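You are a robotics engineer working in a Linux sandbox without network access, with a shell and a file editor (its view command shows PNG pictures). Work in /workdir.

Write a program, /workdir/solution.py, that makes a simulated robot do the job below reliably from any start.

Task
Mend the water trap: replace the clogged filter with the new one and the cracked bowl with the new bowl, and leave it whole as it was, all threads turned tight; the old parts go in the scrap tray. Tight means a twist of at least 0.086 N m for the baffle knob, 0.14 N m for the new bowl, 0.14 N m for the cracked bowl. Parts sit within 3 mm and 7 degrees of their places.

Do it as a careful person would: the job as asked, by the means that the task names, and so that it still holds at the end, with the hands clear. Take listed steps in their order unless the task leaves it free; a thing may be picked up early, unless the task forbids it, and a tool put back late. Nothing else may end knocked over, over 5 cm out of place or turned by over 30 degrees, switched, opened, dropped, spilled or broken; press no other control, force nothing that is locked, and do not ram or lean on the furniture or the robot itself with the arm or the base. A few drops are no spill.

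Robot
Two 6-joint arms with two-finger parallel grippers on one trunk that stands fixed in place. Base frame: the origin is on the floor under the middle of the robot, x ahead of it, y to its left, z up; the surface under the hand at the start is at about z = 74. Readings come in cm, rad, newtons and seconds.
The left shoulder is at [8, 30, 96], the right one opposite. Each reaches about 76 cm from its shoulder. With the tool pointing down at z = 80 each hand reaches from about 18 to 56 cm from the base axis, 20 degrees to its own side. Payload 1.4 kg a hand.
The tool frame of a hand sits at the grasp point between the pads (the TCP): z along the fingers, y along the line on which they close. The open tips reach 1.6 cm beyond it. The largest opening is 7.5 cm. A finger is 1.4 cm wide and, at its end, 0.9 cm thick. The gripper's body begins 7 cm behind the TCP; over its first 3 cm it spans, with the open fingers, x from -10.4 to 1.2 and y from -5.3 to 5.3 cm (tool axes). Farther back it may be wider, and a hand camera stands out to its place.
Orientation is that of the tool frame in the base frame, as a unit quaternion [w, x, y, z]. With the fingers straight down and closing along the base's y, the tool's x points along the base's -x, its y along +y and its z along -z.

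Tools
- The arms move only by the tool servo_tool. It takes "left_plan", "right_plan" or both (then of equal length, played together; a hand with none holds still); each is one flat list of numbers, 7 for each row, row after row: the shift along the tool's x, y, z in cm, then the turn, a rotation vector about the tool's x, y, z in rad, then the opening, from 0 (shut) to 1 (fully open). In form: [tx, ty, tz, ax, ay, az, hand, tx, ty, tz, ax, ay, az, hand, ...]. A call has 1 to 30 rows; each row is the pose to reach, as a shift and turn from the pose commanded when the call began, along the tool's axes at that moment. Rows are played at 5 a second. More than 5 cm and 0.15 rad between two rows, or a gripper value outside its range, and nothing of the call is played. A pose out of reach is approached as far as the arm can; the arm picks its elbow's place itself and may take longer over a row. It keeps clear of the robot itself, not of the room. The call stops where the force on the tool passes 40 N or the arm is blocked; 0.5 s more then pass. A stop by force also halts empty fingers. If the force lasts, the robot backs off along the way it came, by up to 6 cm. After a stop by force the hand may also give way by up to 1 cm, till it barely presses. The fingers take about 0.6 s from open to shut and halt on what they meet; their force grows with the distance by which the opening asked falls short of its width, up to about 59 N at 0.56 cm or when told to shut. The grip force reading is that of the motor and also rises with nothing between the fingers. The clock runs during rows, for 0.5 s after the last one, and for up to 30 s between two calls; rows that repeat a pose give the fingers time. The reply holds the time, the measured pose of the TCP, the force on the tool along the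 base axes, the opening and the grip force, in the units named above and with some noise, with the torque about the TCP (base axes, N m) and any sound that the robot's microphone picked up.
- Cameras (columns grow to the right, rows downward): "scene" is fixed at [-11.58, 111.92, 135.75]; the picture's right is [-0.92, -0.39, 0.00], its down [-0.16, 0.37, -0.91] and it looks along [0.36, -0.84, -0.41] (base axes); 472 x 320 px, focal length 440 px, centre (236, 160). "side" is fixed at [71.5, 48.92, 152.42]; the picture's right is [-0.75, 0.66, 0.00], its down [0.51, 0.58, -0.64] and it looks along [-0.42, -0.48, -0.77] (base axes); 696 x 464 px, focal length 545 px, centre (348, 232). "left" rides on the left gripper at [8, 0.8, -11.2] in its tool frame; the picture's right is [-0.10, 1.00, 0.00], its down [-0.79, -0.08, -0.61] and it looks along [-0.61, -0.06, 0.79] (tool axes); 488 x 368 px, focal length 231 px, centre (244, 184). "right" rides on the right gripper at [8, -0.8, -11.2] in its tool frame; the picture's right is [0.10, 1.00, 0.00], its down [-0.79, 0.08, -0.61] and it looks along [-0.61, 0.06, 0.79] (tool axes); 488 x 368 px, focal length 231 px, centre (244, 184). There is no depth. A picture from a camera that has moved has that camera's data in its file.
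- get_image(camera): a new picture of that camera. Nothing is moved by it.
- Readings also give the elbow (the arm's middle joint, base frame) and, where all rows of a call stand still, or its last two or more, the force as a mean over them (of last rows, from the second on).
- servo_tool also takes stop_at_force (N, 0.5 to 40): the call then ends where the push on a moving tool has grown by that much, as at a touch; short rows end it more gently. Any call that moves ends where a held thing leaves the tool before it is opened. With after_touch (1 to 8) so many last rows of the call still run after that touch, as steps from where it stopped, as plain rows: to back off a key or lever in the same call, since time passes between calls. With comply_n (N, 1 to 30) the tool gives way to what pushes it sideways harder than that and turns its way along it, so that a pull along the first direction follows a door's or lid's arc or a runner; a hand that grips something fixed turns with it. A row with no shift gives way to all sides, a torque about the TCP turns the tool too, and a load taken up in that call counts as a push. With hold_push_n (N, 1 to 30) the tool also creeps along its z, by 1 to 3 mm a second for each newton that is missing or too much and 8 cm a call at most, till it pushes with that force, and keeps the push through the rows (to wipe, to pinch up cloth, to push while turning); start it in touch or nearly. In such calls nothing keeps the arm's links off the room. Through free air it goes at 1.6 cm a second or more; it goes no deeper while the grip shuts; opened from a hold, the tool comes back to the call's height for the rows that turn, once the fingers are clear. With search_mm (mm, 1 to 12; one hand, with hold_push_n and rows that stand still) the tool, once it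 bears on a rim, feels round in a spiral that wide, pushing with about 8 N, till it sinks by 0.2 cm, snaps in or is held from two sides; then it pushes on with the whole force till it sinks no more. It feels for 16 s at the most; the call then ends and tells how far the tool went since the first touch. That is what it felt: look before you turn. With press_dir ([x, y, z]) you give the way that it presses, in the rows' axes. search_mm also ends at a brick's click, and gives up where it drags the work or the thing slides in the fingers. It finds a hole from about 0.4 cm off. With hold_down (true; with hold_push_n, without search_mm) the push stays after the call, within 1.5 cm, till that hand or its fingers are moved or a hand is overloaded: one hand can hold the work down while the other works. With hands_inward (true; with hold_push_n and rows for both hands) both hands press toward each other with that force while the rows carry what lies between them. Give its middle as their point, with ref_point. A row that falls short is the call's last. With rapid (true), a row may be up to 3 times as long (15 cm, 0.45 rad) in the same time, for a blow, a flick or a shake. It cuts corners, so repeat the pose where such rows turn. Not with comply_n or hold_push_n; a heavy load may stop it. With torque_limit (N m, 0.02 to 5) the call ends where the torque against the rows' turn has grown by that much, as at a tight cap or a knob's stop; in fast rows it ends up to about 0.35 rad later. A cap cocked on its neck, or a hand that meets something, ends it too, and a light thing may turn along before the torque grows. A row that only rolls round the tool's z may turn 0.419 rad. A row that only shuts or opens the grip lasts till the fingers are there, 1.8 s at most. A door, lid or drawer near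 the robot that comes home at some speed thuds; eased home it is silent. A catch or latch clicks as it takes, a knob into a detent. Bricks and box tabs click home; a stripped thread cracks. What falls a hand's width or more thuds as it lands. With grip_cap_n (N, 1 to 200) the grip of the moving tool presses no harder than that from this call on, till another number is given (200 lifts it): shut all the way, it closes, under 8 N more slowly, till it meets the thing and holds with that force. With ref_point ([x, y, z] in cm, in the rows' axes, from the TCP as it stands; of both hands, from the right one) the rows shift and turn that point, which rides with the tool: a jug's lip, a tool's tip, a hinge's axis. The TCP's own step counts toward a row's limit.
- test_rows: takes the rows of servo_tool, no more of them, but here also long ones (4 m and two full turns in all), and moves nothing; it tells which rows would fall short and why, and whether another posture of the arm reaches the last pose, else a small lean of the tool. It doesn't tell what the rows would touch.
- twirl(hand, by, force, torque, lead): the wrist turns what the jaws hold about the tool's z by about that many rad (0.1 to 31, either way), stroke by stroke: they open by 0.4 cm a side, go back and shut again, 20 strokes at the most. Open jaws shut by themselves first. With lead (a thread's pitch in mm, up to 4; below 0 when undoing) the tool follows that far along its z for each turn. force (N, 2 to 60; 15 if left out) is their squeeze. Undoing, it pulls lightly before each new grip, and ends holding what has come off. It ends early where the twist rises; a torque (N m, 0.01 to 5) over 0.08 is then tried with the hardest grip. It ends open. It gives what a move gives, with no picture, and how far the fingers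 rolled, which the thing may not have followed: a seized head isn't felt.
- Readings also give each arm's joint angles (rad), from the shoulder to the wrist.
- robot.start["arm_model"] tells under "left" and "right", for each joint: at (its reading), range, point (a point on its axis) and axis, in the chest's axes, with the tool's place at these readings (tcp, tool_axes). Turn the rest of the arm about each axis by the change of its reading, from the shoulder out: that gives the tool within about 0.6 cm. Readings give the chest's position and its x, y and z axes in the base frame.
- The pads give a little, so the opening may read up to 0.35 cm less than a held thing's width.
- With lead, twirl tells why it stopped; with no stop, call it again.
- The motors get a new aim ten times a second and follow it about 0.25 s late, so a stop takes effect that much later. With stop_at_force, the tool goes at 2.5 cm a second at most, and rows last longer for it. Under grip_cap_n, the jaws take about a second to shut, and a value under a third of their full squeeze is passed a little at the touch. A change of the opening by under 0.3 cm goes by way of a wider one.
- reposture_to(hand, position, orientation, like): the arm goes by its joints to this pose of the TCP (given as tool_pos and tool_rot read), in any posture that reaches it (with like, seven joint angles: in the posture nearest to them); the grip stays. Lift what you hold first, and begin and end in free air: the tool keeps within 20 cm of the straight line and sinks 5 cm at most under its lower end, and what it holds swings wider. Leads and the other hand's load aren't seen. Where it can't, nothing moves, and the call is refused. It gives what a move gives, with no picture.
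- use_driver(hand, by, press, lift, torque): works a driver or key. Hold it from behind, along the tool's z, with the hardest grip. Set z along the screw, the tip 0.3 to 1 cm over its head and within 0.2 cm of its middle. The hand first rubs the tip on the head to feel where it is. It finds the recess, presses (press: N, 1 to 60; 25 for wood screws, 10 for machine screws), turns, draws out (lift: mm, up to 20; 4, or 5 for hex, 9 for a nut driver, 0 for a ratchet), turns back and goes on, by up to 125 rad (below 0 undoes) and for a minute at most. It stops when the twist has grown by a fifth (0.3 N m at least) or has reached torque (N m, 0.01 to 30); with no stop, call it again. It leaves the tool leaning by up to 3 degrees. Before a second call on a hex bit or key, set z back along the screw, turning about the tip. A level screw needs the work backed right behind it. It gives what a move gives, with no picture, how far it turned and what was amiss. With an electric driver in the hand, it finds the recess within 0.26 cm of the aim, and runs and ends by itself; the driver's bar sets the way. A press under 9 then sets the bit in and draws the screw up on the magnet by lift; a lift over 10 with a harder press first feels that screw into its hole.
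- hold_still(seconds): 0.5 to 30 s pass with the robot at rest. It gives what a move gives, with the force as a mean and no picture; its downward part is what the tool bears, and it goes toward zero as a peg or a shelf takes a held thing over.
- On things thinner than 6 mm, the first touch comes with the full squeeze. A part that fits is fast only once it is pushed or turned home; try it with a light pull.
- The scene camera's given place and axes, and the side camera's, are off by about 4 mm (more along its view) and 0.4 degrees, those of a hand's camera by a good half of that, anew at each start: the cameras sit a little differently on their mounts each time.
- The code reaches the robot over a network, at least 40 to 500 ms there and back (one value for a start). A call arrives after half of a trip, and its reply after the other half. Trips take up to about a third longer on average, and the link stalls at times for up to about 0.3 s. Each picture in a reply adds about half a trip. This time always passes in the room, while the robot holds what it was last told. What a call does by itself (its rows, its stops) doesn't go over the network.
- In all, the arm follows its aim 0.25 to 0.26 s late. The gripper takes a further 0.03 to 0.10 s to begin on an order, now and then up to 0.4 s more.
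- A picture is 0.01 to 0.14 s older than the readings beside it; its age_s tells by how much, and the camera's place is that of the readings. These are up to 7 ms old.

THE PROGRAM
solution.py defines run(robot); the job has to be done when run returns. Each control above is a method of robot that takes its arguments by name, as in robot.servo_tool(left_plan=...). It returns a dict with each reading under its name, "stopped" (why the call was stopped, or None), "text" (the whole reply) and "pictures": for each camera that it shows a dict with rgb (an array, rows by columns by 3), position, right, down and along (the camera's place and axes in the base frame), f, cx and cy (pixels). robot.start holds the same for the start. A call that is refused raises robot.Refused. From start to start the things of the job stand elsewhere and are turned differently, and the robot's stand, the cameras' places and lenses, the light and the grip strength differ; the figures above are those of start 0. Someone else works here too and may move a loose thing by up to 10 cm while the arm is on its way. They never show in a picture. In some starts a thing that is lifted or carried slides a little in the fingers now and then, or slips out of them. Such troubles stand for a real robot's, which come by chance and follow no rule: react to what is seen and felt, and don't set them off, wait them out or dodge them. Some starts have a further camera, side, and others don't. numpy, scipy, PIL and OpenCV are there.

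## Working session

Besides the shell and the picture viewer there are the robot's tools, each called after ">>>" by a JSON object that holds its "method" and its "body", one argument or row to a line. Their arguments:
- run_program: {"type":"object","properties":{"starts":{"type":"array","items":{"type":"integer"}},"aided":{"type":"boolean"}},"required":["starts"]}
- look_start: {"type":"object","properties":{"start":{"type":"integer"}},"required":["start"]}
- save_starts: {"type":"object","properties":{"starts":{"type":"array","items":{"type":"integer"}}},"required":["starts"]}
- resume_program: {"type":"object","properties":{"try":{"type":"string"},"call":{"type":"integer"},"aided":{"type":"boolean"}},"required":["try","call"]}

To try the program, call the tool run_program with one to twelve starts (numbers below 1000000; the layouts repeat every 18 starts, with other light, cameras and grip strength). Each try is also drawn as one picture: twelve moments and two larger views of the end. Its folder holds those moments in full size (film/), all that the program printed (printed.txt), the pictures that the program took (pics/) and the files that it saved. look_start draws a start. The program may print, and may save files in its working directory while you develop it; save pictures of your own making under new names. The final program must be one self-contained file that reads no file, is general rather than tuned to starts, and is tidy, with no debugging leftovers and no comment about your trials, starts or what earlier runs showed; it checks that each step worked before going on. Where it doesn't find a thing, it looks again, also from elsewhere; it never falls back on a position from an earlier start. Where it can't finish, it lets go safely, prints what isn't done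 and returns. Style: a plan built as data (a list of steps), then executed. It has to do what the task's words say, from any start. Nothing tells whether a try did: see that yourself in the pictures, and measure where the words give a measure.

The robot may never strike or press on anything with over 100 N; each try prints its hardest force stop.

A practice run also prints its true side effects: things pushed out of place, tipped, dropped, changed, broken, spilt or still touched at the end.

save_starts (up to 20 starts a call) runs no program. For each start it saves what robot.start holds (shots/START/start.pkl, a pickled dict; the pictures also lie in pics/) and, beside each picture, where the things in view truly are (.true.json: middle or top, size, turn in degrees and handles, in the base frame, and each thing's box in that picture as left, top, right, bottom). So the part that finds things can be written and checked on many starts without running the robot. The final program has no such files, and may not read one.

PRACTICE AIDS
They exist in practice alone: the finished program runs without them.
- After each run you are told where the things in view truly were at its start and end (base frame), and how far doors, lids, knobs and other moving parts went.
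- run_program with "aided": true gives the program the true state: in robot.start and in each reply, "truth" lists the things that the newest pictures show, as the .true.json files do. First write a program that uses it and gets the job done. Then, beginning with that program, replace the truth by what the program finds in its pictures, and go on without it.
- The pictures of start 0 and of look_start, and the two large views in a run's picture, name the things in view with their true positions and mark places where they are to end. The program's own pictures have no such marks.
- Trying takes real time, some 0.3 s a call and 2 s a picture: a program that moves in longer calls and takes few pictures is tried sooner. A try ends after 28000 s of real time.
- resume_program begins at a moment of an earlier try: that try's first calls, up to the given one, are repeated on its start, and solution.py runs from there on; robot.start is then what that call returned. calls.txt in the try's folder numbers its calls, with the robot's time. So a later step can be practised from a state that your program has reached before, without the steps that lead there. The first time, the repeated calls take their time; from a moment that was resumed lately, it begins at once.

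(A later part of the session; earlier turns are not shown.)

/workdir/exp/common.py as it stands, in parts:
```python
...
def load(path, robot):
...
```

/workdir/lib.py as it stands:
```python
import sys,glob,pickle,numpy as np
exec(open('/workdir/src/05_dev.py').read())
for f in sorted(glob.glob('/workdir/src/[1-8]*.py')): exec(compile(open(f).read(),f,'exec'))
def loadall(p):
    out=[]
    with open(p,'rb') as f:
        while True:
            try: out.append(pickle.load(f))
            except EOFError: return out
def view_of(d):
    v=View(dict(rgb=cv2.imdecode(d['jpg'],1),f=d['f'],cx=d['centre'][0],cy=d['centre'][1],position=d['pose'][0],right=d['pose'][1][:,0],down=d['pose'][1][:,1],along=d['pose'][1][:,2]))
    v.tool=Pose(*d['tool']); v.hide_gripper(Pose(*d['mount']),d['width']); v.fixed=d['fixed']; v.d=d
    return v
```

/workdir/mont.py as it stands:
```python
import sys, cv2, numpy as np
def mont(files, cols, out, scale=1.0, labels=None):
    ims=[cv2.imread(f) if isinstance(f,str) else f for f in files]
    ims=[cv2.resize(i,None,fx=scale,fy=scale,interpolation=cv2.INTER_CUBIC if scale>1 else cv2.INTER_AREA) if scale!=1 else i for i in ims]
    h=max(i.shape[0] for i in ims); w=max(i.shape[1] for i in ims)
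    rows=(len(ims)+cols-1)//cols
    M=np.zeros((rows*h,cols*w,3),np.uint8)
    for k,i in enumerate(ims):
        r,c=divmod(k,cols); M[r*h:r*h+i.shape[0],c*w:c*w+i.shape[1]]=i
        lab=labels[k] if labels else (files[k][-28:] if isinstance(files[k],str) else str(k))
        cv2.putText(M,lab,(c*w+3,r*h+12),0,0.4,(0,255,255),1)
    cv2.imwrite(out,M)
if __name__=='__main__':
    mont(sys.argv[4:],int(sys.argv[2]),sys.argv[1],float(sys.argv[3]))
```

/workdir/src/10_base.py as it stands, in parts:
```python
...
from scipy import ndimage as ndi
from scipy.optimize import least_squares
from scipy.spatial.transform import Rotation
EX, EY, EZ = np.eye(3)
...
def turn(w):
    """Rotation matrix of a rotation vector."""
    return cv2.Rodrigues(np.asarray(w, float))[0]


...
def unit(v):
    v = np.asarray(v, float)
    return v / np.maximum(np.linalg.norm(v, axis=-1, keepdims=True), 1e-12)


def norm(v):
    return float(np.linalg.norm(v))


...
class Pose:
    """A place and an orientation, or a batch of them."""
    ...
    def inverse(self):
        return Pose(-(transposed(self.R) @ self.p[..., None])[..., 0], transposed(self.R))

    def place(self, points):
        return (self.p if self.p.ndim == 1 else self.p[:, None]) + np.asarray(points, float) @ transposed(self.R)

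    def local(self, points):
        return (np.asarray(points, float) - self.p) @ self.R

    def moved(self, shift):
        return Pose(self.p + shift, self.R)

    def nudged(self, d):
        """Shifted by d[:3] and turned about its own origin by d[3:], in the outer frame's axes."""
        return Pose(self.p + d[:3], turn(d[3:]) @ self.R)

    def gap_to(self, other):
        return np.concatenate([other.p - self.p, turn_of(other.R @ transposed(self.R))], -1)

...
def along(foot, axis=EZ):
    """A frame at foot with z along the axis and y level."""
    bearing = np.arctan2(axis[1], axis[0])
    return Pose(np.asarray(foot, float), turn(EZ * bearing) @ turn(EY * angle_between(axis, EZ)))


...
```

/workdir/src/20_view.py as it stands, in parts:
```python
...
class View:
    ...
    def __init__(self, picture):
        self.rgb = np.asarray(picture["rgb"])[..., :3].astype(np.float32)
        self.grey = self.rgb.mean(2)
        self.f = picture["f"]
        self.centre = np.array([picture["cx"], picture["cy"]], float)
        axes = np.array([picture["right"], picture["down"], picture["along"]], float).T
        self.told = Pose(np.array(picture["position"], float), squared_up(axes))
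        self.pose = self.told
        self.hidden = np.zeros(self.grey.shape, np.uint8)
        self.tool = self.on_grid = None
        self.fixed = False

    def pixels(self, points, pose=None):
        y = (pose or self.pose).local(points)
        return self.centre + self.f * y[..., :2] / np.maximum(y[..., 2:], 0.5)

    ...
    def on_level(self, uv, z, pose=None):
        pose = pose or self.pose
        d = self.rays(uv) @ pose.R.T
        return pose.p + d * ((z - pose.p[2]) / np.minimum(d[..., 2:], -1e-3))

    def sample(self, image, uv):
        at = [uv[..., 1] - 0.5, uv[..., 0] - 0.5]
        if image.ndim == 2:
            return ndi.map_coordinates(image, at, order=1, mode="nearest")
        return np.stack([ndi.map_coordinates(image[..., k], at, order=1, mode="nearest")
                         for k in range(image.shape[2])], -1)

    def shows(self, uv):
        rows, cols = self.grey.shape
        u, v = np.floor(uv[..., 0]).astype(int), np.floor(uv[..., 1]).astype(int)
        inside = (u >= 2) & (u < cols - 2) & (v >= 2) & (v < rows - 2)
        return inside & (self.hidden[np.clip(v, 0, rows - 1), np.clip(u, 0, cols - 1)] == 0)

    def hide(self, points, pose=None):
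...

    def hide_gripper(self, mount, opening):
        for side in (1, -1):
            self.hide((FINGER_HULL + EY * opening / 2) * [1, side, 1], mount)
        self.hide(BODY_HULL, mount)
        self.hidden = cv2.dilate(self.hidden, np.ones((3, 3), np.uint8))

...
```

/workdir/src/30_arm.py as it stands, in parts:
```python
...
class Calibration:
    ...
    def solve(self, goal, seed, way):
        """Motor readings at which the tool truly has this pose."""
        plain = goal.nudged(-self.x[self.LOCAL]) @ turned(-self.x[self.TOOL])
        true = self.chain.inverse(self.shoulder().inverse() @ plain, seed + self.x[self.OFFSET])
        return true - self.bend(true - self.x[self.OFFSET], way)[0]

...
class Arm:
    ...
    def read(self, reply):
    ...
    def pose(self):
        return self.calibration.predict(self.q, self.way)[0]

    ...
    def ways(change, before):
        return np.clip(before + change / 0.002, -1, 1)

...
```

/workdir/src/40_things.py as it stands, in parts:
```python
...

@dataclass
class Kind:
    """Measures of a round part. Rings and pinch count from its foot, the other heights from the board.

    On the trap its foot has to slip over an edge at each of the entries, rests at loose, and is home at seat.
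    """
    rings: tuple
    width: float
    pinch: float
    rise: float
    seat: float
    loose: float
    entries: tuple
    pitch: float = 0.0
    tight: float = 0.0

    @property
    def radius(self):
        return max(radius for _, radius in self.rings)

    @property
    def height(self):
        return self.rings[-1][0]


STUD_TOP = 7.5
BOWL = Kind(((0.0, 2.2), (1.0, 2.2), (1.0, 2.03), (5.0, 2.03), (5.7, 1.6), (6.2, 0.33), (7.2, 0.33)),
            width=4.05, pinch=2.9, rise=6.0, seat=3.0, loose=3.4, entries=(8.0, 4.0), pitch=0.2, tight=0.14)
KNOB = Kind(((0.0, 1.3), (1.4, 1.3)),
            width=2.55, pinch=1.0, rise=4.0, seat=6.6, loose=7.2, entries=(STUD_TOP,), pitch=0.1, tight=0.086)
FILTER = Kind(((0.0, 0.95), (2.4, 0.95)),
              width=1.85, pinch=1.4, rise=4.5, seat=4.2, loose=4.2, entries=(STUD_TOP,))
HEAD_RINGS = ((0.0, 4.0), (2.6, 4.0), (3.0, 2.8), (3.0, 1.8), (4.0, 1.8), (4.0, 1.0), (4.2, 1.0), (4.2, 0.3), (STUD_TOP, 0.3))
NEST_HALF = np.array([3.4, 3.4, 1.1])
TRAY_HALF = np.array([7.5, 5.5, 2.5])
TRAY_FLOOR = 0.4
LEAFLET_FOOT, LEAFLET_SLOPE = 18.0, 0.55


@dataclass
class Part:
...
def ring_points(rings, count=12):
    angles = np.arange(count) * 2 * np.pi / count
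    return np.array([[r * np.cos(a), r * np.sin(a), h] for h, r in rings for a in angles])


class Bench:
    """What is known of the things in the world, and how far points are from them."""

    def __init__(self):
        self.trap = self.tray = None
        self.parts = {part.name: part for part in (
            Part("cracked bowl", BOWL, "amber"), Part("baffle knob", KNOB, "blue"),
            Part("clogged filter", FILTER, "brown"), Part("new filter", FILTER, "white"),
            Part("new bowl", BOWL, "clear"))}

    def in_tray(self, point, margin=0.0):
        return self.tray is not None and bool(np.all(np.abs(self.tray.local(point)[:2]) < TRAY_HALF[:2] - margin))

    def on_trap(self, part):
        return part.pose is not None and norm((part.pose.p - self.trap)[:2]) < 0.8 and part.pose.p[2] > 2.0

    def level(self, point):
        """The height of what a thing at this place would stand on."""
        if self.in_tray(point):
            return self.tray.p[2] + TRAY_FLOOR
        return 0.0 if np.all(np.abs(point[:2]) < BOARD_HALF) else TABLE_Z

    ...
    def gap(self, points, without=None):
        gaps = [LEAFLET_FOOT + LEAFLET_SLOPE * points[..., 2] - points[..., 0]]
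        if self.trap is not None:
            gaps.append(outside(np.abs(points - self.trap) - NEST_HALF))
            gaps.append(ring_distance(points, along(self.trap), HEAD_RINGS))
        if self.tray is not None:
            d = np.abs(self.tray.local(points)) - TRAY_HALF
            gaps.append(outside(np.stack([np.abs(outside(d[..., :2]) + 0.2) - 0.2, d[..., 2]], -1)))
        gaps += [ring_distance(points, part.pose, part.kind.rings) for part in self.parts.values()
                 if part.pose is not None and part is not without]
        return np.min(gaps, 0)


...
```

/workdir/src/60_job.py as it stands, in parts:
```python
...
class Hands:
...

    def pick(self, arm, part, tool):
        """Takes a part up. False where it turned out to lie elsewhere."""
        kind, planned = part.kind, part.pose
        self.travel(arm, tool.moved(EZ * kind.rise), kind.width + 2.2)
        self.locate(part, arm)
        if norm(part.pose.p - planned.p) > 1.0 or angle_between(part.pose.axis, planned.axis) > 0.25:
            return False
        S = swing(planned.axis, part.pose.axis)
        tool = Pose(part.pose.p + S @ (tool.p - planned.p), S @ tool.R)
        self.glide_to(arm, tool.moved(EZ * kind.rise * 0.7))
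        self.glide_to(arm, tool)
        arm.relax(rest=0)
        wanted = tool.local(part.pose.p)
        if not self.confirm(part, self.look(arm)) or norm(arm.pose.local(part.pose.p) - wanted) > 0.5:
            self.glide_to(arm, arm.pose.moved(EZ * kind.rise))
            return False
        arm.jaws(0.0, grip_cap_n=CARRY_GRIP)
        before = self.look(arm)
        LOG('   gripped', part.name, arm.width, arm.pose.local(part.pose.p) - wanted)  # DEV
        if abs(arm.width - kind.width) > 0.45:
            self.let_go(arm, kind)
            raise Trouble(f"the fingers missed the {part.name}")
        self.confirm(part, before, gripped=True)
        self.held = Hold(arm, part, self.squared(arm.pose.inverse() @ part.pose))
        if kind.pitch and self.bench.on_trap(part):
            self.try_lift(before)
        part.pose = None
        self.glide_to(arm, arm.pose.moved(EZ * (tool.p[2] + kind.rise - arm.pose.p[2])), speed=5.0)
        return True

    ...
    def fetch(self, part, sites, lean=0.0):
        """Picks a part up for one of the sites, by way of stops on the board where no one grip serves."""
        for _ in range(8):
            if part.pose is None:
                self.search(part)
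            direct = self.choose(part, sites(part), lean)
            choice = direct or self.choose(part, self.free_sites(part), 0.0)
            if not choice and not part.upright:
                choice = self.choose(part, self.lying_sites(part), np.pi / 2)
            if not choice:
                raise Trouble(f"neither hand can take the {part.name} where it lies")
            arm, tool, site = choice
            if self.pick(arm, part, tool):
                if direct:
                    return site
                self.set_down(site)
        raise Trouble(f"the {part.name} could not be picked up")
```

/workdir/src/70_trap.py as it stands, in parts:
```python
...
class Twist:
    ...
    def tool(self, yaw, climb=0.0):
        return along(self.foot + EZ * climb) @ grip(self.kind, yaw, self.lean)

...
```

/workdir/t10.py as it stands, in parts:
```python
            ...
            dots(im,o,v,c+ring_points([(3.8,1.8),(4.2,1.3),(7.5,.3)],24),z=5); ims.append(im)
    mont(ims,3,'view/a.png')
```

```bash
cd /workdir && cat > data.py <<'EOF'
from lib import *
RUNS=['020_start8','023_start1','023_start3','023_start4','023_start16','025_start1','025_start7','025_start13']
KINDS={'cracked bowl':BOWL,'new bowl':BOWL,'baffle knob':KNOB,'new filter':FILTER,'clogged filter':FILTER}
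def true_pose(d,name):
    for t in d['truth'] or []:
        if t['name']==name and 'centre' in t:
            c=np.array(t['centre'])-d['true_board']
            if name=='scrap tray': return Pose(c-EZ*1.25,turn(EZ*np.radians(t['yaw']+90)))
            if t['tilt']<=2: return along(c-EZ*KINDS[name].height/2)
def good_views(run,step=1):
    V=loadall('runs/%s/views.pkl'%run); out=[]
    for k,d in enumerate(V):
        if k%step: continue
        v=view_of(d); v.k=k; v.run=run
        sh=np.array(V[-1 if d['hand']==V[-1]['hand'] else [i for i,e in enumerate(V) if e['hand']==d['hand']][-1]]['board'])-d['board']
        v.pose=v.pose.moved(-sh); v.tool=v.tool.moved(-sh); v.width=d['width']
        out.append(v)
    return out
EOF
cat > t11.py <<'EOF'
from data import *
import collections
S=collections.defaultdict(list)
G=np.array(list(itertools.product(np.arange(-12.,13,1.3),np.arange(-4.,18,1.3),[0.])))
for run in RUNS:
    mats=collections.defaultdict(list); vs=[v for v in good_views(run) if v.fixed][:75]
    for v in vs:
        uv=v.pixels(G); ok=v.shows(uv)
        if ok.sum()>40: mats[v.d['hand']].append(np.median(v.sample(v.rgb,uv[ok]),0))
    print(run,{h:(np.median(m,0).round(),np.percentile(np.mean(m,1),[5,95]).round()) for h,m in mats.items()})
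    for v in vs[::2]:
        mat=np.median(mats[v.d['hand']],0)
        def add(key,pts,nrm=None):
            uv=v.pixels(pts); ok=v.shows(uv)
            if nrm is not None: ok&=(unit(v.pose.p-pts)*nrm).sum(1)>0.3
            if ok.sum()>2:
                c=np.log((v.sample(v.rgb,uv[ok])+6)/(mat+6)); S[key].append(np.median(np.c_[c.mean(1),c[:,0]-c[:,1],c[:,2]-c[:,1]],0))
        def side(key,p,h,r):
            pts=ring_points([(h,r)],24); add(key,p.place(pts),unit(pts*[1,1,0]))
        def top(key,p,h,r): add(key,p.place(ring_points([(h,r)],24)))
        bowl=true_pose(v.d,'cracked bowl'); covered=bowl is not None and bowl.p[2]>2 and bowl.p[1]>-1
        for n in KINDS:
            p=true_pose(v.d,n)
            if p is None: continue
            w='@table' if p.p[2]<-0.5 else '@tray' if 0.3<p.p[2]<0.5 else ''
            if 'bowl' in n: side(n+' collar'+w,p,0.4,2.2); side(n+' body'+w,p,3.5,2.03); top(n+' dome'+w,p,5.9,1.2); top(n+' tip',p,6.8,0.05)
            elif covered and n!='new filter': continue
            elif 'knob' in n: side(n+' side',p,0.7,1.3); top(n+' top',p,1.4,0.8); top(n+' hole',p,1.4,0.1)
            else: side(n+' side'+w,p,0.9,0.95); (n=='new filter' or v.d['tag']==5) and (top(n+' top'+w,p,2.4,0.65), top(n+' hole'+w,p,2.4,0.1))
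        t=true_pose(v.d,'scrap tray')
        if t is not None:
            add('tray floor',t.place([[x,y,.4] for x in(-3,0,3) for y in (-2,0,2)])); add('tray rim',t.place([[x,y,2.5] for x in(-3,0,3) for y in (-5.3,5.3)]))
        add('table',np.array([[x,y,-1.] for x in (-10,-5,0,5) for y in (23,26,-23,-26)]))
        add('nest',np.array([[-5+x,1.5+y,1.1] for x in (-3,3) for y in (-2.8,-2,2,2.8)]))
        add('head',np.array([[-5+x,1.5+y,3] for x in (-1.75,1.75) for y in (-1.75,1.75)]))
for k in sorted(S):
    a=np.array(S[k]); q=np.percentile(a,[2,50,98],axis=0)
    print('%-28s %3d L'%(k,len(a)),q[:,0],'r',q[:,1],'b',q[:,2])
EOF
python3 t11.py
```

```text
020_start8 {'right': (array([82., 83., 80.], dtype=float32), array([ 73., 101.])), 'left': (array([71., 70., 67.], dtype=float32), array([56., 78.]))}
023_start1 {'right': (array([98., 96., 90.], dtype=float32), array([ 86., 109.])), 'left': (array([109., 106., 101.], dtype=float32), array([ 89., 123.]))}
023_start3 {'right': (array([103.,  92.,  82.], dtype=float32), array([ 81., 103.])), 'left': (array([93., 94., 90.], dtype=float32), array([81., 98.]))}
023_start4 {'right': (array([91., 74., 64.], dtype=float32), array([73., 90.])), 'left': (array([79., 60., 50.], dtype=float32), array([55., 73.]))}
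023_start16 {'right': (array([95., 89., 80.], dtype=float32), array([ 81., 102.])), 'left': (array([96., 92., 86.], dtype=float32), array([ 78., 100.]))}
025_start1 {'right': (array([98., 96., 90.], dtype=float32), array([ 86., 110.])), 'left': (array([113., 111., 106.], dtype=float32), array([ 90., 125.]))}
025_start7 {'right': (array([93., 95., 87.], dtype=float32), array([ 80., 104.])), 'left': (array([84., 81., 73.], dtype=float32), array([69., 90.]))}
025_start13 {'right': (array([95., 95., 88.], dtype=float32), array([ 81., 105.])), 'left': (array([94., 93., 87.], dtype=float32), array([ 83., 100.]))}
baffle knob hole             126 L [-2.35 -1.26  0.59] r [-0.63 -0.05  0.13] b [-0.25  0.13  0.66]
baffle knob side             112 L [-1.19 -0.48  0.08] r [-0.44 -0.1   0.03] b [0.04 0.3  0.47]
baffle knob top              127 L [-1.15  0.13  0.57] r [-0.53 -0.29 -0.03] b [0.09 0.42 0.52]
clogged filter hole           10 L [-1.52 -0.37  0.43] r [-0.    0.18  0.25] b [-0.8  -0.59 -0.17]
clogged filter hole@tray       4 L [-1.94 -1.51 -1.31] r [0.51 0.69 1.16] b [-0.16 -0.15 -0.07]
clogged filter side           97 L [-1.36 -0.77 -0.28] r [-0.01  0.18  0.35] b [-0.32 -0.16  0.05]
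clogged filter side@tray      25 L [-1.44 -0.95 -0.59] r [0.29 0.5  0.66] b [-0.23 -0.14 -0.1 ]
clogged filter top            10 L [-1.29 -0.55 -0.01] r [-0.    0.18  0.25] b [-0.21 -0.1  -0.05]
clogged filter top@tray        4 L [-0.49 -0.13  0.06] r [0.04 0.21 0.23] b [-0.17 -0.14 -0.11]
cracked bowl body             77 L [-0.79 -0.5  -0.18] r [0.04 0.24 0.37] b [-0.77 -0.52 -0.3 ]
cracked bowl body@tray        59 L [-0.62 -0.39 -0.21] r [0.13 0.3  0.4 ] b [-0.81 -0.68 -0.37]
cracked bowl collar           70 L [-1.39 -0.67 -0.21] r [-0.07  0.15  0.63] b [-0.44 -0.21  0.02]
cracked bowl collar@tray      65 L [-1.87 -1.26 -0.74] r [0.47 0.87 1.43] b [-0.45 -0.32 -0.06]
cracked bowl dome             89 L [-0.09  0.03  0.21] r [0.09 0.27 0.3 ] b [-0.97 -0.91 -0.64]
cracked bowl dome@tray        51 L [-0.07  0.07  0.2 ] r [0.11 0.29 0.32] b [-0.95 -0.92 -0.82]
cracked bowl tip             111 L [-1.08 -0.11  0.93] r [-0.08  0.22  0.45] b [-1.04 -0.65 -0.3 ]
head                         199 L [-0.12  0.41  0.97] r [-0.2  -0.01  0.13] b [-0.22  0.06  0.15]
nest                         223 L [0.03 0.3  0.66] r [-0.    0.17  0.21] b [-0.3  -0.23 -0.12]
new bowl body                142 L [-0.58 -0.34 -0.  ] r [-0.04 -0.02  0.03] b [0.01 0.04 0.11]
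new bowl body@table            7 L [-0.32 -0.14  0.4 ] r [-0.21 -0.18 -0.01] b [0.03 0.06 0.08]
new bowl collar              151 L [-2.1  -1.32 -0.49] r [-0.03  0.03  0.21] b [-0.12  0.    0.08]
new bowl collar@table         16 L [-1.51 -1.25 -0.28] r [-0.08 -0.01  0.06] b [-0.32 -0.14 -0.02]
new bowl dome                147 L [0.25 0.39 0.64] r [-0.05 -0.04 -0.02] b [0.05 0.08 0.1 ]
new bowl dome@table            6 L [0.32 0.6  0.67] r [-0.22 -0.12 -0.03] b [0.07 0.08 0.11]
new bowl tip                 130 L [-0.86 -0.25  0.4 ] r [0.09 0.22 0.37] b [-0.98 -0.7  -0.42]
new filter hole              112 L [-1.27 -0.03  1.09] r [-0.35  0.04  0.16] b [-0.47 -0.01  0.48]
new filter hole@table          9 L [-0.34 -0.04  0.04] r [0.03 0.04 0.06] b [-0.04 -0.    0.01]
new filter side              110 L [-0.56 -0.14  0.47] r [-0.13  0.04  0.09] b [-0.08 -0.04  0.06]
new filter side@table          8 L [-0.09 -0.01  0.12] r [0.06 0.07 0.07] b [-0.06 -0.06 -0.05]
new filter top               128 L [-0.13  0.91  1.18] r [-0.33 -0.02  0.03] b [0.01 0.05 0.48]
new filter top@table           9 L [0.83 0.93 0.98] r [-0.03 -0.01  0.  ] b [0.03 0.05 0.06]
table                        158 L [-0.45  0.65  0.82] r [-0.15  0.04  1.25] b [-0.05 -0.01  0.02]
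tray floor                   171 L [-0.27  0.01  0.38] r [0.5  0.91 1.07] b [-0.33 -0.01  0.05]
tray rim                     148 L [-0.3   0.13  0.44] r [0.51 0.82 0.99] b [-0.04  0.01  0.06]
```

```bash
cd /workdir && cat > src/35_shapes.py <<'EOF'


# ---------------------------------------------------------------- shapes and their outlines

def outside(d):
    """Signed distance from a box, given the distances from its faces along each axis."""
    return np.linalg.norm(np.maximum(d, 0.0), axis=-1) + np.minimum(d.max(-1), 0.0)


def ring_distance(points, pose, rings):
    y = pose.local(points)
    r, h = np.hypot(y[..., 0], y[..., 1]), y[..., 2]
    return np.min([outside(np.stack([r - max(r0, r1), np.maximum(h0 - h, h - h1)], -1))
                   for (h0, r0), (h1, r1) in zip(rings, rings[1:]) if h1 > h0], 0)


def ring_points(rings, count=12):
    angles = np.arange(count) * 2 * np.pi / count
    return np.array([[r * np.cos(a), r * np.sin(a), h] for h, r in rings for a in angles])


@dataclass
class Outline:
    """Points on the edges that a thing shows; inward leads from each to the face with the given shade."""
    points: np.ndarray
    tangents: np.ndarray
    inward: np.ndarray
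    shades: np.ndarray
    borders: np.ndarray

    def __getitem__(self, k):
        return Outline(*(column[k] for column in vars(self).values()))

    @staticmethod
    def joined(pieces):
        return Outline(*(np.concatenate([np.broadcast_to(piece[k], piece[0].shape[:1] + ((3,) if k < 3 else ()))
                                         for piece in pieces]) for k in range(5)))


SIGHT_STEPS = np.array([0.2, 0.4, 0.7, 1.0, 1.4, 1.9, 2.5, 3.2, 4.0, 5.0, 6.2, 7.5, 9.0])


def sight_lines(points, eye):
    return points[:, None] + unit(eye - points)[:, None] * SIGHT_STEPS[:, None]


class Round:
    """A solid of revolution. Each corner of its profile is a height, a radius and the next face's shade."""

    def __init__(self, *profile):
        self.corners = np.array([corner[:2] for corner in profile], float)
        self.shades = [corner[2] for corner in profile[:-1]]
        self.ways = unit(np.diff(self.corners, axis=0))
        self.rings = [tuple(corner) for corner in self.corners[1:-1]]
        self.height, self.radius = self.corners.max(0)

    def outline(self, eye):
        """The edges seen from a point in the solid's own frame."""
        bearing, reach = np.arctan2(eye[1], eye[0]), np.hypot(eye[0], eye[1])
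        pieces = []

        def spokes(angles):
            return np.stack([np.cos(angles), np.sin(angles), 0 * angles], -1)

        for k, (h, r) in enumerate(self.corners):
            count = int(max(r * 30, 14)) if r else 0
            angles = np.arange(count) * 2 * np.pi / max(count, 1)
            out = spokes(angles)
            points = out * r + EZ * h
            faces = [(j, sign) for j, sign in ((k - 1, -1), (k, 1)) if 0 <= j < len(self.ways) and self.shades[j]]
            shown = [(unit(eye - points) * (out * self.ways[j, 0] - EZ * self.ways[j, 1])).sum(1) for j, _ in faces]
            sharp = len(faces) == 2 and self.ways[k - 1] @ self.ways[k] < 0.5
            for n, (j, sign) in enumerate(faces):
                other = shown[1 - n] if len(faces) == 2 else np.full(count, -1.0)
                keep = (shown[n] > 0) & ((other <= 0) | sharp & (shown[n] > other))
                inward = sign * (out * self.ways[j, 1] + EZ * self.ways[j, 0])
                pieces.append((points[keep], np.cross(EZ, out[keep]), inward[keep], self.shades[j], other[keep] < 0.1))
        for start, end, way, shade in zip(self.corners, self.corners[1:], self.ways, self.shades):
            if way[0] > 0.05 and shade:
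                count = int(norm(end - start) / 0.22) + 1
                h, r = (start + (end - start) * (np.arange(count)[:, None] + 0.5) / count).T
                cosine = (r + way[1] / way[0] * (eye[2] - h)) / max(reach, 1e-6)
                keep = np.abs(cosine) < 1
                for side in (1, -1):
                    out = spokes(bearing + side * np.arccos(cosine[keep]))
                    points = out * r[keep, None] + EZ * h[keep, None]
                    pieces.append((points, out * way[1] + EZ * way[0], way[1] * EZ - way[0] * out, shade, True))
        outline = Outline.joined(pieces)
        lines = sight_lines(outline.points, eye)
        radii = np.interp(lines[..., 2], *np.array(self.rings).T, left=0.0, right=0.0)
        return outline[~(np.hypot(lines[..., 0], lines[..., 1]) < radii - 0.04).any(1)]


class Box:
    """An open box, known by its silhouette."""

    def __init__(self, half, height, shade):
        self.half, self.height, self.shade = np.array(half), height, shade

    def outline(self, eye):
        pieces = []
        for axis, side in itertools.product((0, 1), (1, -1)):
            out, way = side * np.eye(3)[axis], np.eye(3)[1 - axis]
            length = self.half[1 - axis] - 0.8
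            points = out * self.half[axis] + way * np.linspace(-length, length, int(4 * length))[:, None]
            pieces.append((points + EZ * self.height * (eye @ out < self.half[axis]), way, -out, self.shade, True))
        return Outline.joined(pieces)
EOF
python3 - <<'EOF'
p='/workdir/src/40_things.py'; s=open(p).read()
a=s.index('@dataclass\nclass Kind'); b=s.index('class Bench')
s=s[:a]+'''@dataclass
class Kind:
    """How a part is gripped and where it belongs. Pinch counts from its foot, other heights from the board.

    On the trap its foot has to slip over an edge at each of the entries, rests at loose, and is home at seat.
    """
    width: float
    pinch: float
    rise: float
    entries: tuple
    loose: float
    seat: float
    pitch: float = 0.0
    tight: float = 0.0
    force: float = 0.0


STUD_TOP = 7.5
BOWL = Kind(width=4.05, pinch=2.9, rise=6.0, entries=(8.0, 4.0), loose=3.4, seat=3.0, pitch=0.2, tight=0.14, force=22.0)
KNOB = Kind(width=2.55, pinch=1.0, rise=4.0, entries=(STUD_TOP,), loose=7.2, seat=6.6, pitch=0.1, tight=0.086, force=35.0)
FILTER = Kind(width=1.85, pinch=1.4, rise=4.5, entries=(STUD_TOP,), loose=4.2, seat=4.2)


def bowl(shade):
    return Round((0.0, 1.85, "black"), (0.0, 2.2, "black"), (1.0, 2.2, "black"), (1.0, 2.03, shade), (5.0, 2.03, shade),
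                 (5.4, 1.88, shade), (5.75, 1.55, shade), (6.05, 1.0, shade), (6.2, 0.33, "amber"), (7.2, 0.33, "amber"), (7.2, 0.0))


def tube(height, radius, bore, side, end):
    return Round((0.0, bore, end), (0.0, radius, side), (height, radius, end), (height, bore))


HEAD = Round((3.0, 0.0, None), (3.0, 1.78, "pale"), (4.0, 1.78, "pale"), (4.0, 1.5, None), (4.2, 0.95, None), (4.2, 0.25, "amber"),
             (6.7, 0.25, "amber"), (6.7, 0.3, "amber"), (7.4, 0.3, "amber"), (STUD_TOP, 0.2, "amber"), (STUD_TOP, 0.0))
HEAD_RINGS = ((0.0, 4.0), (2.6, 4.0), (3.0, 2.8), (3.0, 1.8), (4.0, 1.8), (4.0, 1.0), (4.2, 1.0), (4.2, 0.3), (STUD_TOP, 0.3))
NEST_HALF = np.array([3.4, 3.4, 1.1])
TRAY_HALF = np.array([7.5, 5.5, 2.5])
TRAY_FLOOR = 0.4
LEAFLET_FOOT, LEAFLET_SLOPE = 18.0, 0.55


@dataclass
class Part:
    """A thing on the bench. Its mark is a patch that catches the eye: a shade, its height and its radius."""
    name: str
    shape: object
    mark: tuple = None
    kind: Kind = None
    pose: Pose = None

    @property
    def middle(self):
        return self.pose.place(EZ * self.shape.height / 2)

    @property
    def upright(self):
        return self.pose.axis[2] > 0.95


'''+s[b:]
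s=s.replace('''        self.trap = self.tray = None
''','''        self.head = Part("trap head", HEAD)
        self.tray = Part("scrap tray", Box(TRAY_HALF[:2], TRAY_HALF[2], "red"), ("red", 1.2, 5.0))
''')
a=s.index('            Part("cracked bowl"'); b=s.index('    def in_tray')
s=s[:a]+'''            Part("cracked bowl", bowl("amber"), ("amber", 4.0, 2.0), BOWL),
            Part("baffle knob", tube(1.4, 1.27, 0.3, "blue", "blue"), ("blue", 0.9, 1.3), KNOB),
            Part("clogged filter", tube(2.4, 0.95, 0.35, "brown", "brown"), ("brown", 1.2, 1.0), FILTER),
            Part("new filter", tube(2.4, 0.95, 0.35, "pale", "white"), ("white", 2.0, 0.95), FILTER),
            Part("new bowl", bowl("clear"), ("amber", 6.7, 0.4), BOWL))}

    @property
    def trap(self):
        return self.head.pose.p

'''+s[b:]
s=s.replace('self.tray is not None','self.tray.pose is not None').replace('self.tray.local','self.tray.pose.local').replace('self.tray.p[2]','self.tray.pose.p[2]')
s=s.replace('if self.trap is not None:','if self.head.pose is not None and without is not self.head:').replace('part.kind.rings','part.shape.rings')
s=s.replace('''        if self.tray.pose is not None:
            d = ''','''        if self.tray.pose is not None and without is not self.tray:
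            d = ''')
open(p,'w').write(s)
EOF
cat > src/50_sight.py <<'EOF'


# ---------------------------------------------------------------- finding things in pictures

def ramp(x, zero, one):
    return np.clip((x - zero) / (one - zero), 0.0, 1.0)


# How well a pixel has a shade, from the logarithms of its lightness, red and blue against the mat's.
SHADES = {
    "amber": lambda light, red, blue: ramp(blue, -0.25, -0.5) * ramp(red, 0.65, 0.45),
    "blue": lambda light, red, blue: ramp(blue - red, 0.12, 0.3),
    "red": lambda light, red, blue: ramp(red, 0.33, 0.5) * ramp(blue, -0.55, -0.35),
    "black": lambda light, red, blue: ramp(light, -0.3, -0.8),
    "brown": lambda light, red, blue: ramp(light, 0.3, 0.0) * ramp(red - blue, 0.12, 0.25) * ramp(red, 0.85, 0.65),
    "white": lambda light, red, blue: ramp(light, 0.1, 1.05) * ramp(np.abs(red - blue), 0.35, 0.2),
    "pale": lambda light, red, blue: ramp(light, -1.0, -0.6) * ramp(np.abs(red - blue), 0.35, 0.2),
    "clear": lambda light, red, blue: ramp(light, -1.0, -0.6) * ramp(blue - red, -0.12, 0.03) * ramp(blue - red, 0.5, 0.3),
}
SHADE_NAMES = np.array(sorted(SHADES))
STANDING = np.array([3.0, 3.0, 0.12, 0.012, 0.012, 0.012])
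LYING = np.array([3.0, 3.0, 0.12, 0.02, 0.02, 1.0])
MOUNTED = np.array([0.1, 0.1, 0.6, 0.02, 0.02, 0.02])
PINCHED = np.array([0.5, 0.06, 0.5, 0.015, 0.2, 0.015])


def lattice(*spans):
    """All shifts within (reach, step) along each of the given directions."""
    rows = [np.outer(np.arange(-round(reach / step), round(reach / step) + 1) * step, way) for way, reach, step in spans]
    return np.array([sum(row) for row in itertools.product(*rows)])


@dataclass
class Match:
    """A pose for a thing, how well the picture bears it out, and the share of its outline that is in view."""
    pose: Pose = None
    quality: float = 0.0
    shown: float = 0.0


class Sight:
    """Lays the outlines of things on one view."""

    def __init__(self, view, mat, bench, load=None):
        self.view, self.bench, self.load = view, bench, load
        self.sharp = np.log(view.rgb + 25)
        plain = cv2.medianBlur(view.rgb.astype(np.uint8), 3).astype(np.float32)
        self.plain = np.log(cv2.morphologyEx(plain, cv2.MORPH_OPEN, np.ones((3, 3), np.uint8)) + 25)
        raw, rel = np.log(plain + 6), np.log((plain + 6) / (mat + 6)).astype(np.float32)
        light = rel.mean(-1)
        tints = [rel[..., k] - rel[..., 1] for k in (0, 2)]
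        glare = (light > 0.75) & (np.abs(raw[..., 0] - raw[..., 2]) < np.abs(tints[0] - tints[1]))
        tints = [np.where(glare, raw[..., k] - raw[..., 1], tint) for k, tint in zip((0, 2), tints)]
        self.shades = np.stack([SHADES[name](light, *tints) for name in SHADE_NAMES], -1)

    def pick(self, image, uv, *layer):
        rows, cols = image.shape[:2]
        return image[(np.clip(uv[..., 1].astype(int), 0, rows - 1), np.clip(uv[..., 0].astype(int), 0, cols - 1), *layer)]

    def in_view(self, points):
        """Whether points are in the picture and not behind the own fingers."""
        view = self.view
        uv, hand = view.pixels(points), view.tool.local(points)
        between = (np.abs(hand[..., 1]) < view.opening / 2 + 0.15) & (hand[..., 2] > -5.0) & (np.abs(hand[..., 0]) < 4.0)
        return view.shows(uv) | between & view.frames(uv)

    def edges(self, part, pose):
        """The outline of a part that nothing hides, in the world, with its normals in the picture."""
        view = self.view
        whole = part.shape.outline(pose.local(view.pose.p))
        points = pose.place(whole.points)
        uv = view.pixels(points)
        normals = unit(view.pixels(points + 0.01 * whole.tangents @ pose.R.T) - uv)[:, ::-1] * [1, -1]
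        normals *= -np.sign(((view.pixels(points + 0.01 * whole.inward @ pose.R.T) - uv) * normals).sum(1))[:, None]
        lines = sight_lines(points, view.pose.p)
        clear = self.bench.gap(lines, part).min(1) > -0.05
        if self.load and self.load[0] is not part:
            clear &= ring_distance(lines, self.load[1], self.load[0].shape.rings).min(1) > 0.1
        edges = Outline(points, normals, whole.inward, np.searchsorted(SHADE_NAMES, whole.shades), whole.borders)
        return edges[clear], len(points)

    def rough(self, part, pose, shifts):
        """The best of these shifts of a pose, and its score."""
        edges, count = self.edges(part, pose)
        points = edges.points + shifts[:, None]
        uv, seen = self.view.pixels(points), self.in_view(points)
        inner, outer = uv - 2.0 * edges.tangents, uv + 2.0 * edges.tangents
        step = np.linalg.norm(self.pick(self.plain, inner) - self.pick(self.plain, outer), axis=-1)
        shade = self.pick(self.shades, inner, edges.shades)
        drop = edges.borders * (shade - self.pick(self.shades, outer, edges.shades))
        score = ((np.tanh(step / 0.3) * shade + 0.5 * drop) * seen).sum(1) / np.maximum(seen.sum(1), 0.6 * count)
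        return score.max(), pose.moved(shifts[score.argmax()])

    def fit(self, part, pose, prior, spread, axes=np.eye(3)):
        """Refines a pose on the picture's edges. It is held to the prior by the spread along these axes."""
        view, half = self.view, Pose(EZ * part.shape.height / 2, np.eye(3))
        middle, prior, swell = pose @ half, prior @ half, 0.0
        weights = np.diag(1 / np.r_[spread, 0.3]) @ block_diag(axes.T, axes.T, 1.0)
        for reach in (3.0, 2.0, 1.5, 1.5):
            edges, count = self.edges(part, middle @ half.inverse())
            edges = edges[self.in_view(edges.points)]
            if len(edges.points) < 15:
                return Match(pose)
            uv, normals = view.pixels(edges.points), edges.tangents
            found, strength = view.edges(self.sharp, uv, normals, reach, 0)
            moves = [np.broadcast_to(way, edges.points.shape) for way in np.eye(3)]
            moves += [np.cross(way, edges.points - middle.p) for way in np.eye(3)]
            J = np.stack([((view.pixels(edges.points + 1e-3 * move) - uv) * normals).sum(1) * 1e3 for move in moves]
                         + [1.0 * edges.borders], 1)
            trust = ramp(strength, 0.02, 0.1) * (np.abs(found) < reach - 0.1) * np.where(edges.borders, 1.0, 0.4)
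            off, step = np.r_[prior.gap_to(middle), 0.0], np.r_[np.zeros(6), swell]
            for _ in range(5):
                w = trust / (1 + ((found - J @ step) / (0.35 * reach)) ** 2) * 300 / count
                step = np.linalg.solve((J.T * w) @ J + weights.T @ weights, (J.T * w) @ found - weights.T @ weights @ off)
            middle, swell = middle.nudged(step[:6]), step[6]
        share = np.where(edges.borders, 1.0, 0.3)
        hit = ramp(strength, 0.02, 0.06) * ramp(np.abs(found - J @ step), 1.1, 0.6) * (np.abs(found) < reach - 0.1)
        shade = ramp(self.pick(self.shades, uv - 2.0 * normals, edges.shades), 0.1, 0.6)
        self.last = (edges, found, strength, hit, shade)  # DEV
        return Match(middle @ half.inverse(), np.average(hit, weights=share) * np.average(shade, weights=share), len(uv) / count)

    def best(self, part, guesses, shifts, spread, axes=np.eye(3), tries=1):
        """The best match among the guessed poses, each moved by each of the shifts."""
        rough = sorted((self.rough(part, guess, shifts) for guess in guesses), key=lambda guess: -guess[0])
        matches = [self.fit(part, pose, pose, spread, axes) for score, pose in rough[:tries] if score > 0.15]
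        return max(matches, key=lambda match: match.quality * min(match.shown, 0.6), default=Match())

    def marks(self, part):
        """Pixels at which the part's mark may be, the likeliest first."""
        view, (shade, height, radius) = self.view, part.mark
        image = self.shades[..., np.searchsorted(SHADE_NAMES, shade)] * (view.hidden == 0)
        uv = np.stack(np.meshgrid(*(np.arange(n) + 0.5 for n in image.shape[::-1])), -1)[::4, ::4]
        places = view.on_level(uv, 1.0)
        size = radius * view.f / np.maximum(view.pose.local(places)[..., 2], 1.0)
        scales = radius * view.f / np.array([45.0, 30.0, 20.0, 13.0])
        blobs = np.stack([(cv2.blur(image, (int(1.6 * s) | 1,) * 2) - cv2.blur(image, (int(3.6 * s) | 1,) * 2))[::4, ::4]
                          for s in scales], -1)
        blobs = np.take_along_axis(blobs, np.abs(np.log(size[..., None] / scales)).argmin(-1)[..., None], -1)[..., 0]
        blobs *= (places[..., 0] < LEAFLET_FOOT + 10) & (size > 0.7 * scales[0])
        found = []
        while len(found) < 6 and blobs.max() > 0.04:
            k = np.unravel_index(blobs.argmax(), blobs.shape)
            found.append(uv[k])
            blobs[np.linalg.norm(uv - uv[k], axis=-1) < 2.5 * size[k]] = 0.0
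        return found
EOF
python3 - <<'EOF'
p='/workdir/src/20_view.py'; s=open(p).read()
s=s.replace('''    def shows(self, uv):
        rows, cols = self.grey.shape
        u, v = np.floor(uv[..., 0]).astype(int), np.floor(uv[..., 1]).astype(int)
        inside = (u >= 2) & (u < cols - 2) & (v >= 2) & (v < rows - 2)
        return inside & (self.hidden[np.clip(v, 0, rows - 1), np.clip(u, 0, cols - 1)] == 0)
''','''    def pick(self, image, uv, *layer):
        rows, cols = image.shape[:2]
        return image[(np.clip(uv[..., 1].astype(int), 0, rows - 1), np.clip(uv[..., 0].astype(int), 0, cols - 1), *layer)]

    def frames(self, uv):
        return np.all((uv >= 2) & (uv < np.array(self.grey.shape[::-1]) - 2), -1)

    def shows(self, uv):
        return self.frames(uv) & (self.pick(self.hidden, uv) == 0)
''')
s=s.replace('''    def hide_gripper(self, mount, opening):
''','''    def hide_gripper(self, mount, opening):
        self.opening = opening
''').replace('self.tool = self.on_grid = None','self.tool = self.on_grid = self.opening = None')
open(p,'w').write(s)
p='/workdir/src/50_sight.py'; s=open(p).read()
a=s.index('    def pick('); b=s.index('    def in_view')
s=(s[:a]+s[b:]).replace('self.pick(','self.view.pick(')
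open(p,'w').write(s)
p='/workdir/src/10_base.py'; s=open(p).read()
s=s.replace('from scipy.optimize','from scipy.linalg import block_diag\nfrom scipy.optimize')
open(p,'w').write(s)
p='/workdir/data.py'; s=open(p).read()
s=s.replace('KINDS[name].height','Bench().parts[name].shape.height')
s+='''
G=np.array(list(itertools.product(np.arange(-12.,13,1.3),np.arange(-4.,18,1.3),[0.])))
def sights(run,step=1,limit=200):
    vs=[v for v in good_views(run) if v.fixed][:limit]; mats={}
    for v in vs:
        uv=v.pixels(G); ok=v.shows(uv)
        if ok.sum()>40: mats.setdefault(v.d['hand'],[]).append(np.median(v.sample(v.rgb,uv[ok]),0))
    last={}
    for v in vs:
        for t in v.d['truth']:
            if 'centre' in t: last[t['name']]=t
        if v.k%step: continue
        b=Bench(); b.head.pose=along([-5,1.5,0]); d=dict(v.d,truth=list(last.values()))
        for n,p in b.parts.items(): p.pose=true_pose(d,n)
        b.tray.pose=true_pose(d,'scrap tray')
        s=Sight(v,np.median(mats[v.d['hand']],0),b); s.fresh=[t['name'] for t in v.d['truth'] if 'centre' in t]
        yield s
def draw(s,part,m,half=None,z=None,true=None):
    v=s.view; e,found,strength,hit,shade=s.last
    uv=v.pixels(e.points); c=(uv.min(0)+uv.max(0))/2; half=half or int(np.ptp(uv,axis=0).max()/2+8); z=z or 300/(2*half)
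    x,y=int(c[0])-half,int(c[1])-half
    im=cv2.copyMakeBorder(v.rgb.astype(np.uint8)[...,::-1].copy(),300,300,300,300,0)[y+300:y+300+2*half,x+300:x+300+2*half]
    im=cv2.resize(im,(300,300),interpolation=cv2.INTER_CUBIC)
    for u,h,sh in zip(uv,hit,shade): cv2.circle(im,tuple(int(a) for a in (u-[x,y])*z),1,(int(255*(1-sh)),int(255*h),int(255*(1-h))),-1)
    return im
'''
open(p,'w').write(s)
EOF
cat > t12.py <<'EOF'
from data import *
from mont import mont
import collections,time
R=collections.defaultdict(list); ims=collections.defaultdict(list); rng=np.random.default_rng(0); t0=time.time(); n=0
for run in RUNS:
    for s in sights(run,3,72):
        b=s.bench; bowl=b.parts['cracked bowl']; covered=any(b.on_trap(b.parts[n]) for n in ('cracked bowl','new bowl'))
        for p in [*b.parts.values(),b.tray,b.head]:
            if p.pose is None or p is not b.head and p.name not in s.fresh: continue
            if covered and (p is b.head or p.kind in (KNOB,FILTER) and b.on_trap(p)): continue
            g=p.pose.moved(np.r_[rng.uniform(-.5,.5,2),0])
            m=s.best(p,[g],lattice((EX,.8,.16),(EY,.8,.16)),STANDING if p is not b.tray else LYING); n+=1
            if m.pose is None or m.shown<0.4:
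                e,c=s.edges(p,p.pose)
                if s.in_view(e.points).sum()/c>0.5: R[p.name].append([9,9,9,0,0,0])
                continue
            R[p.name].append([*(m.pose.p-p.pose.p),m.quality,m.shown,norm(p.pose.p-s.view.pose.p)])
            ims[p.name].append((m.quality,draw(s,p,m),'%s %d q%.2f e%.2f'%(run[4:],s.view.k,m.quality,norm((m.pose.p-p.pose.p)[:2]))))
print((time.time()-t0)/n)
for k,a in R.items():
    a=np.array(a); e=np.hypot(a[:,0],a[:,1])
    print('%-15s %3d'%(k,len(a)),'err',np.percentile(e,[50,90,98]),'z',np.percentile(a[e<5,2],[10,50,90]),'q',np.percentile(a[:,3],[2,10,50,90]))
out=[]
for k,l in ims.items():
    l.sort(key=lambda x:x[0]); out+=[l[int(f*(len(l)-1))] for f in (0.02,0.15,0.5,0.75,0.95)]
mont([o[1] for o in out],5,'view/a.png',0.85,[o[2] for o in out])
EOF
python3 t12.py
```

```text
0.10085186350992018
cracked bowl     85 err [0.07 0.13 0.22] z [0.05 0.11 0.22] q [0.25 0.33 0.4  0.55]
new filter       75 err [0.13 0.22 1.08] z [-0.12 -0.08  0.  ] q [0.42 0.64 0.8  0.95]
scrap tray       97 err [0.27 0.34 0.43] z [-0.24 -0.17 -0.  ] q [0.62 0.71 0.97 1.  ]
new bowl        103 err [0.08 0.2  0.26] z [-0.07  0.09  0.32] q [0.35 0.4  0.52 0.63]
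baffle knob      52 err [0.08 0.16 0.2 ] z [-0.13  0.07  0.23] q [0.52 0.56 0.69 0.84]
clogged filter   40 err [0.14 0.58 1.43] z [-0.2  -0.01  0.04] q [0.13 0.26 0.6  0.82]
trap head        51 err [0.13 0.81 1.09] z [-0.15 -0.05  0.02] q [0.26 0.33 0.58 0.7 ]
```

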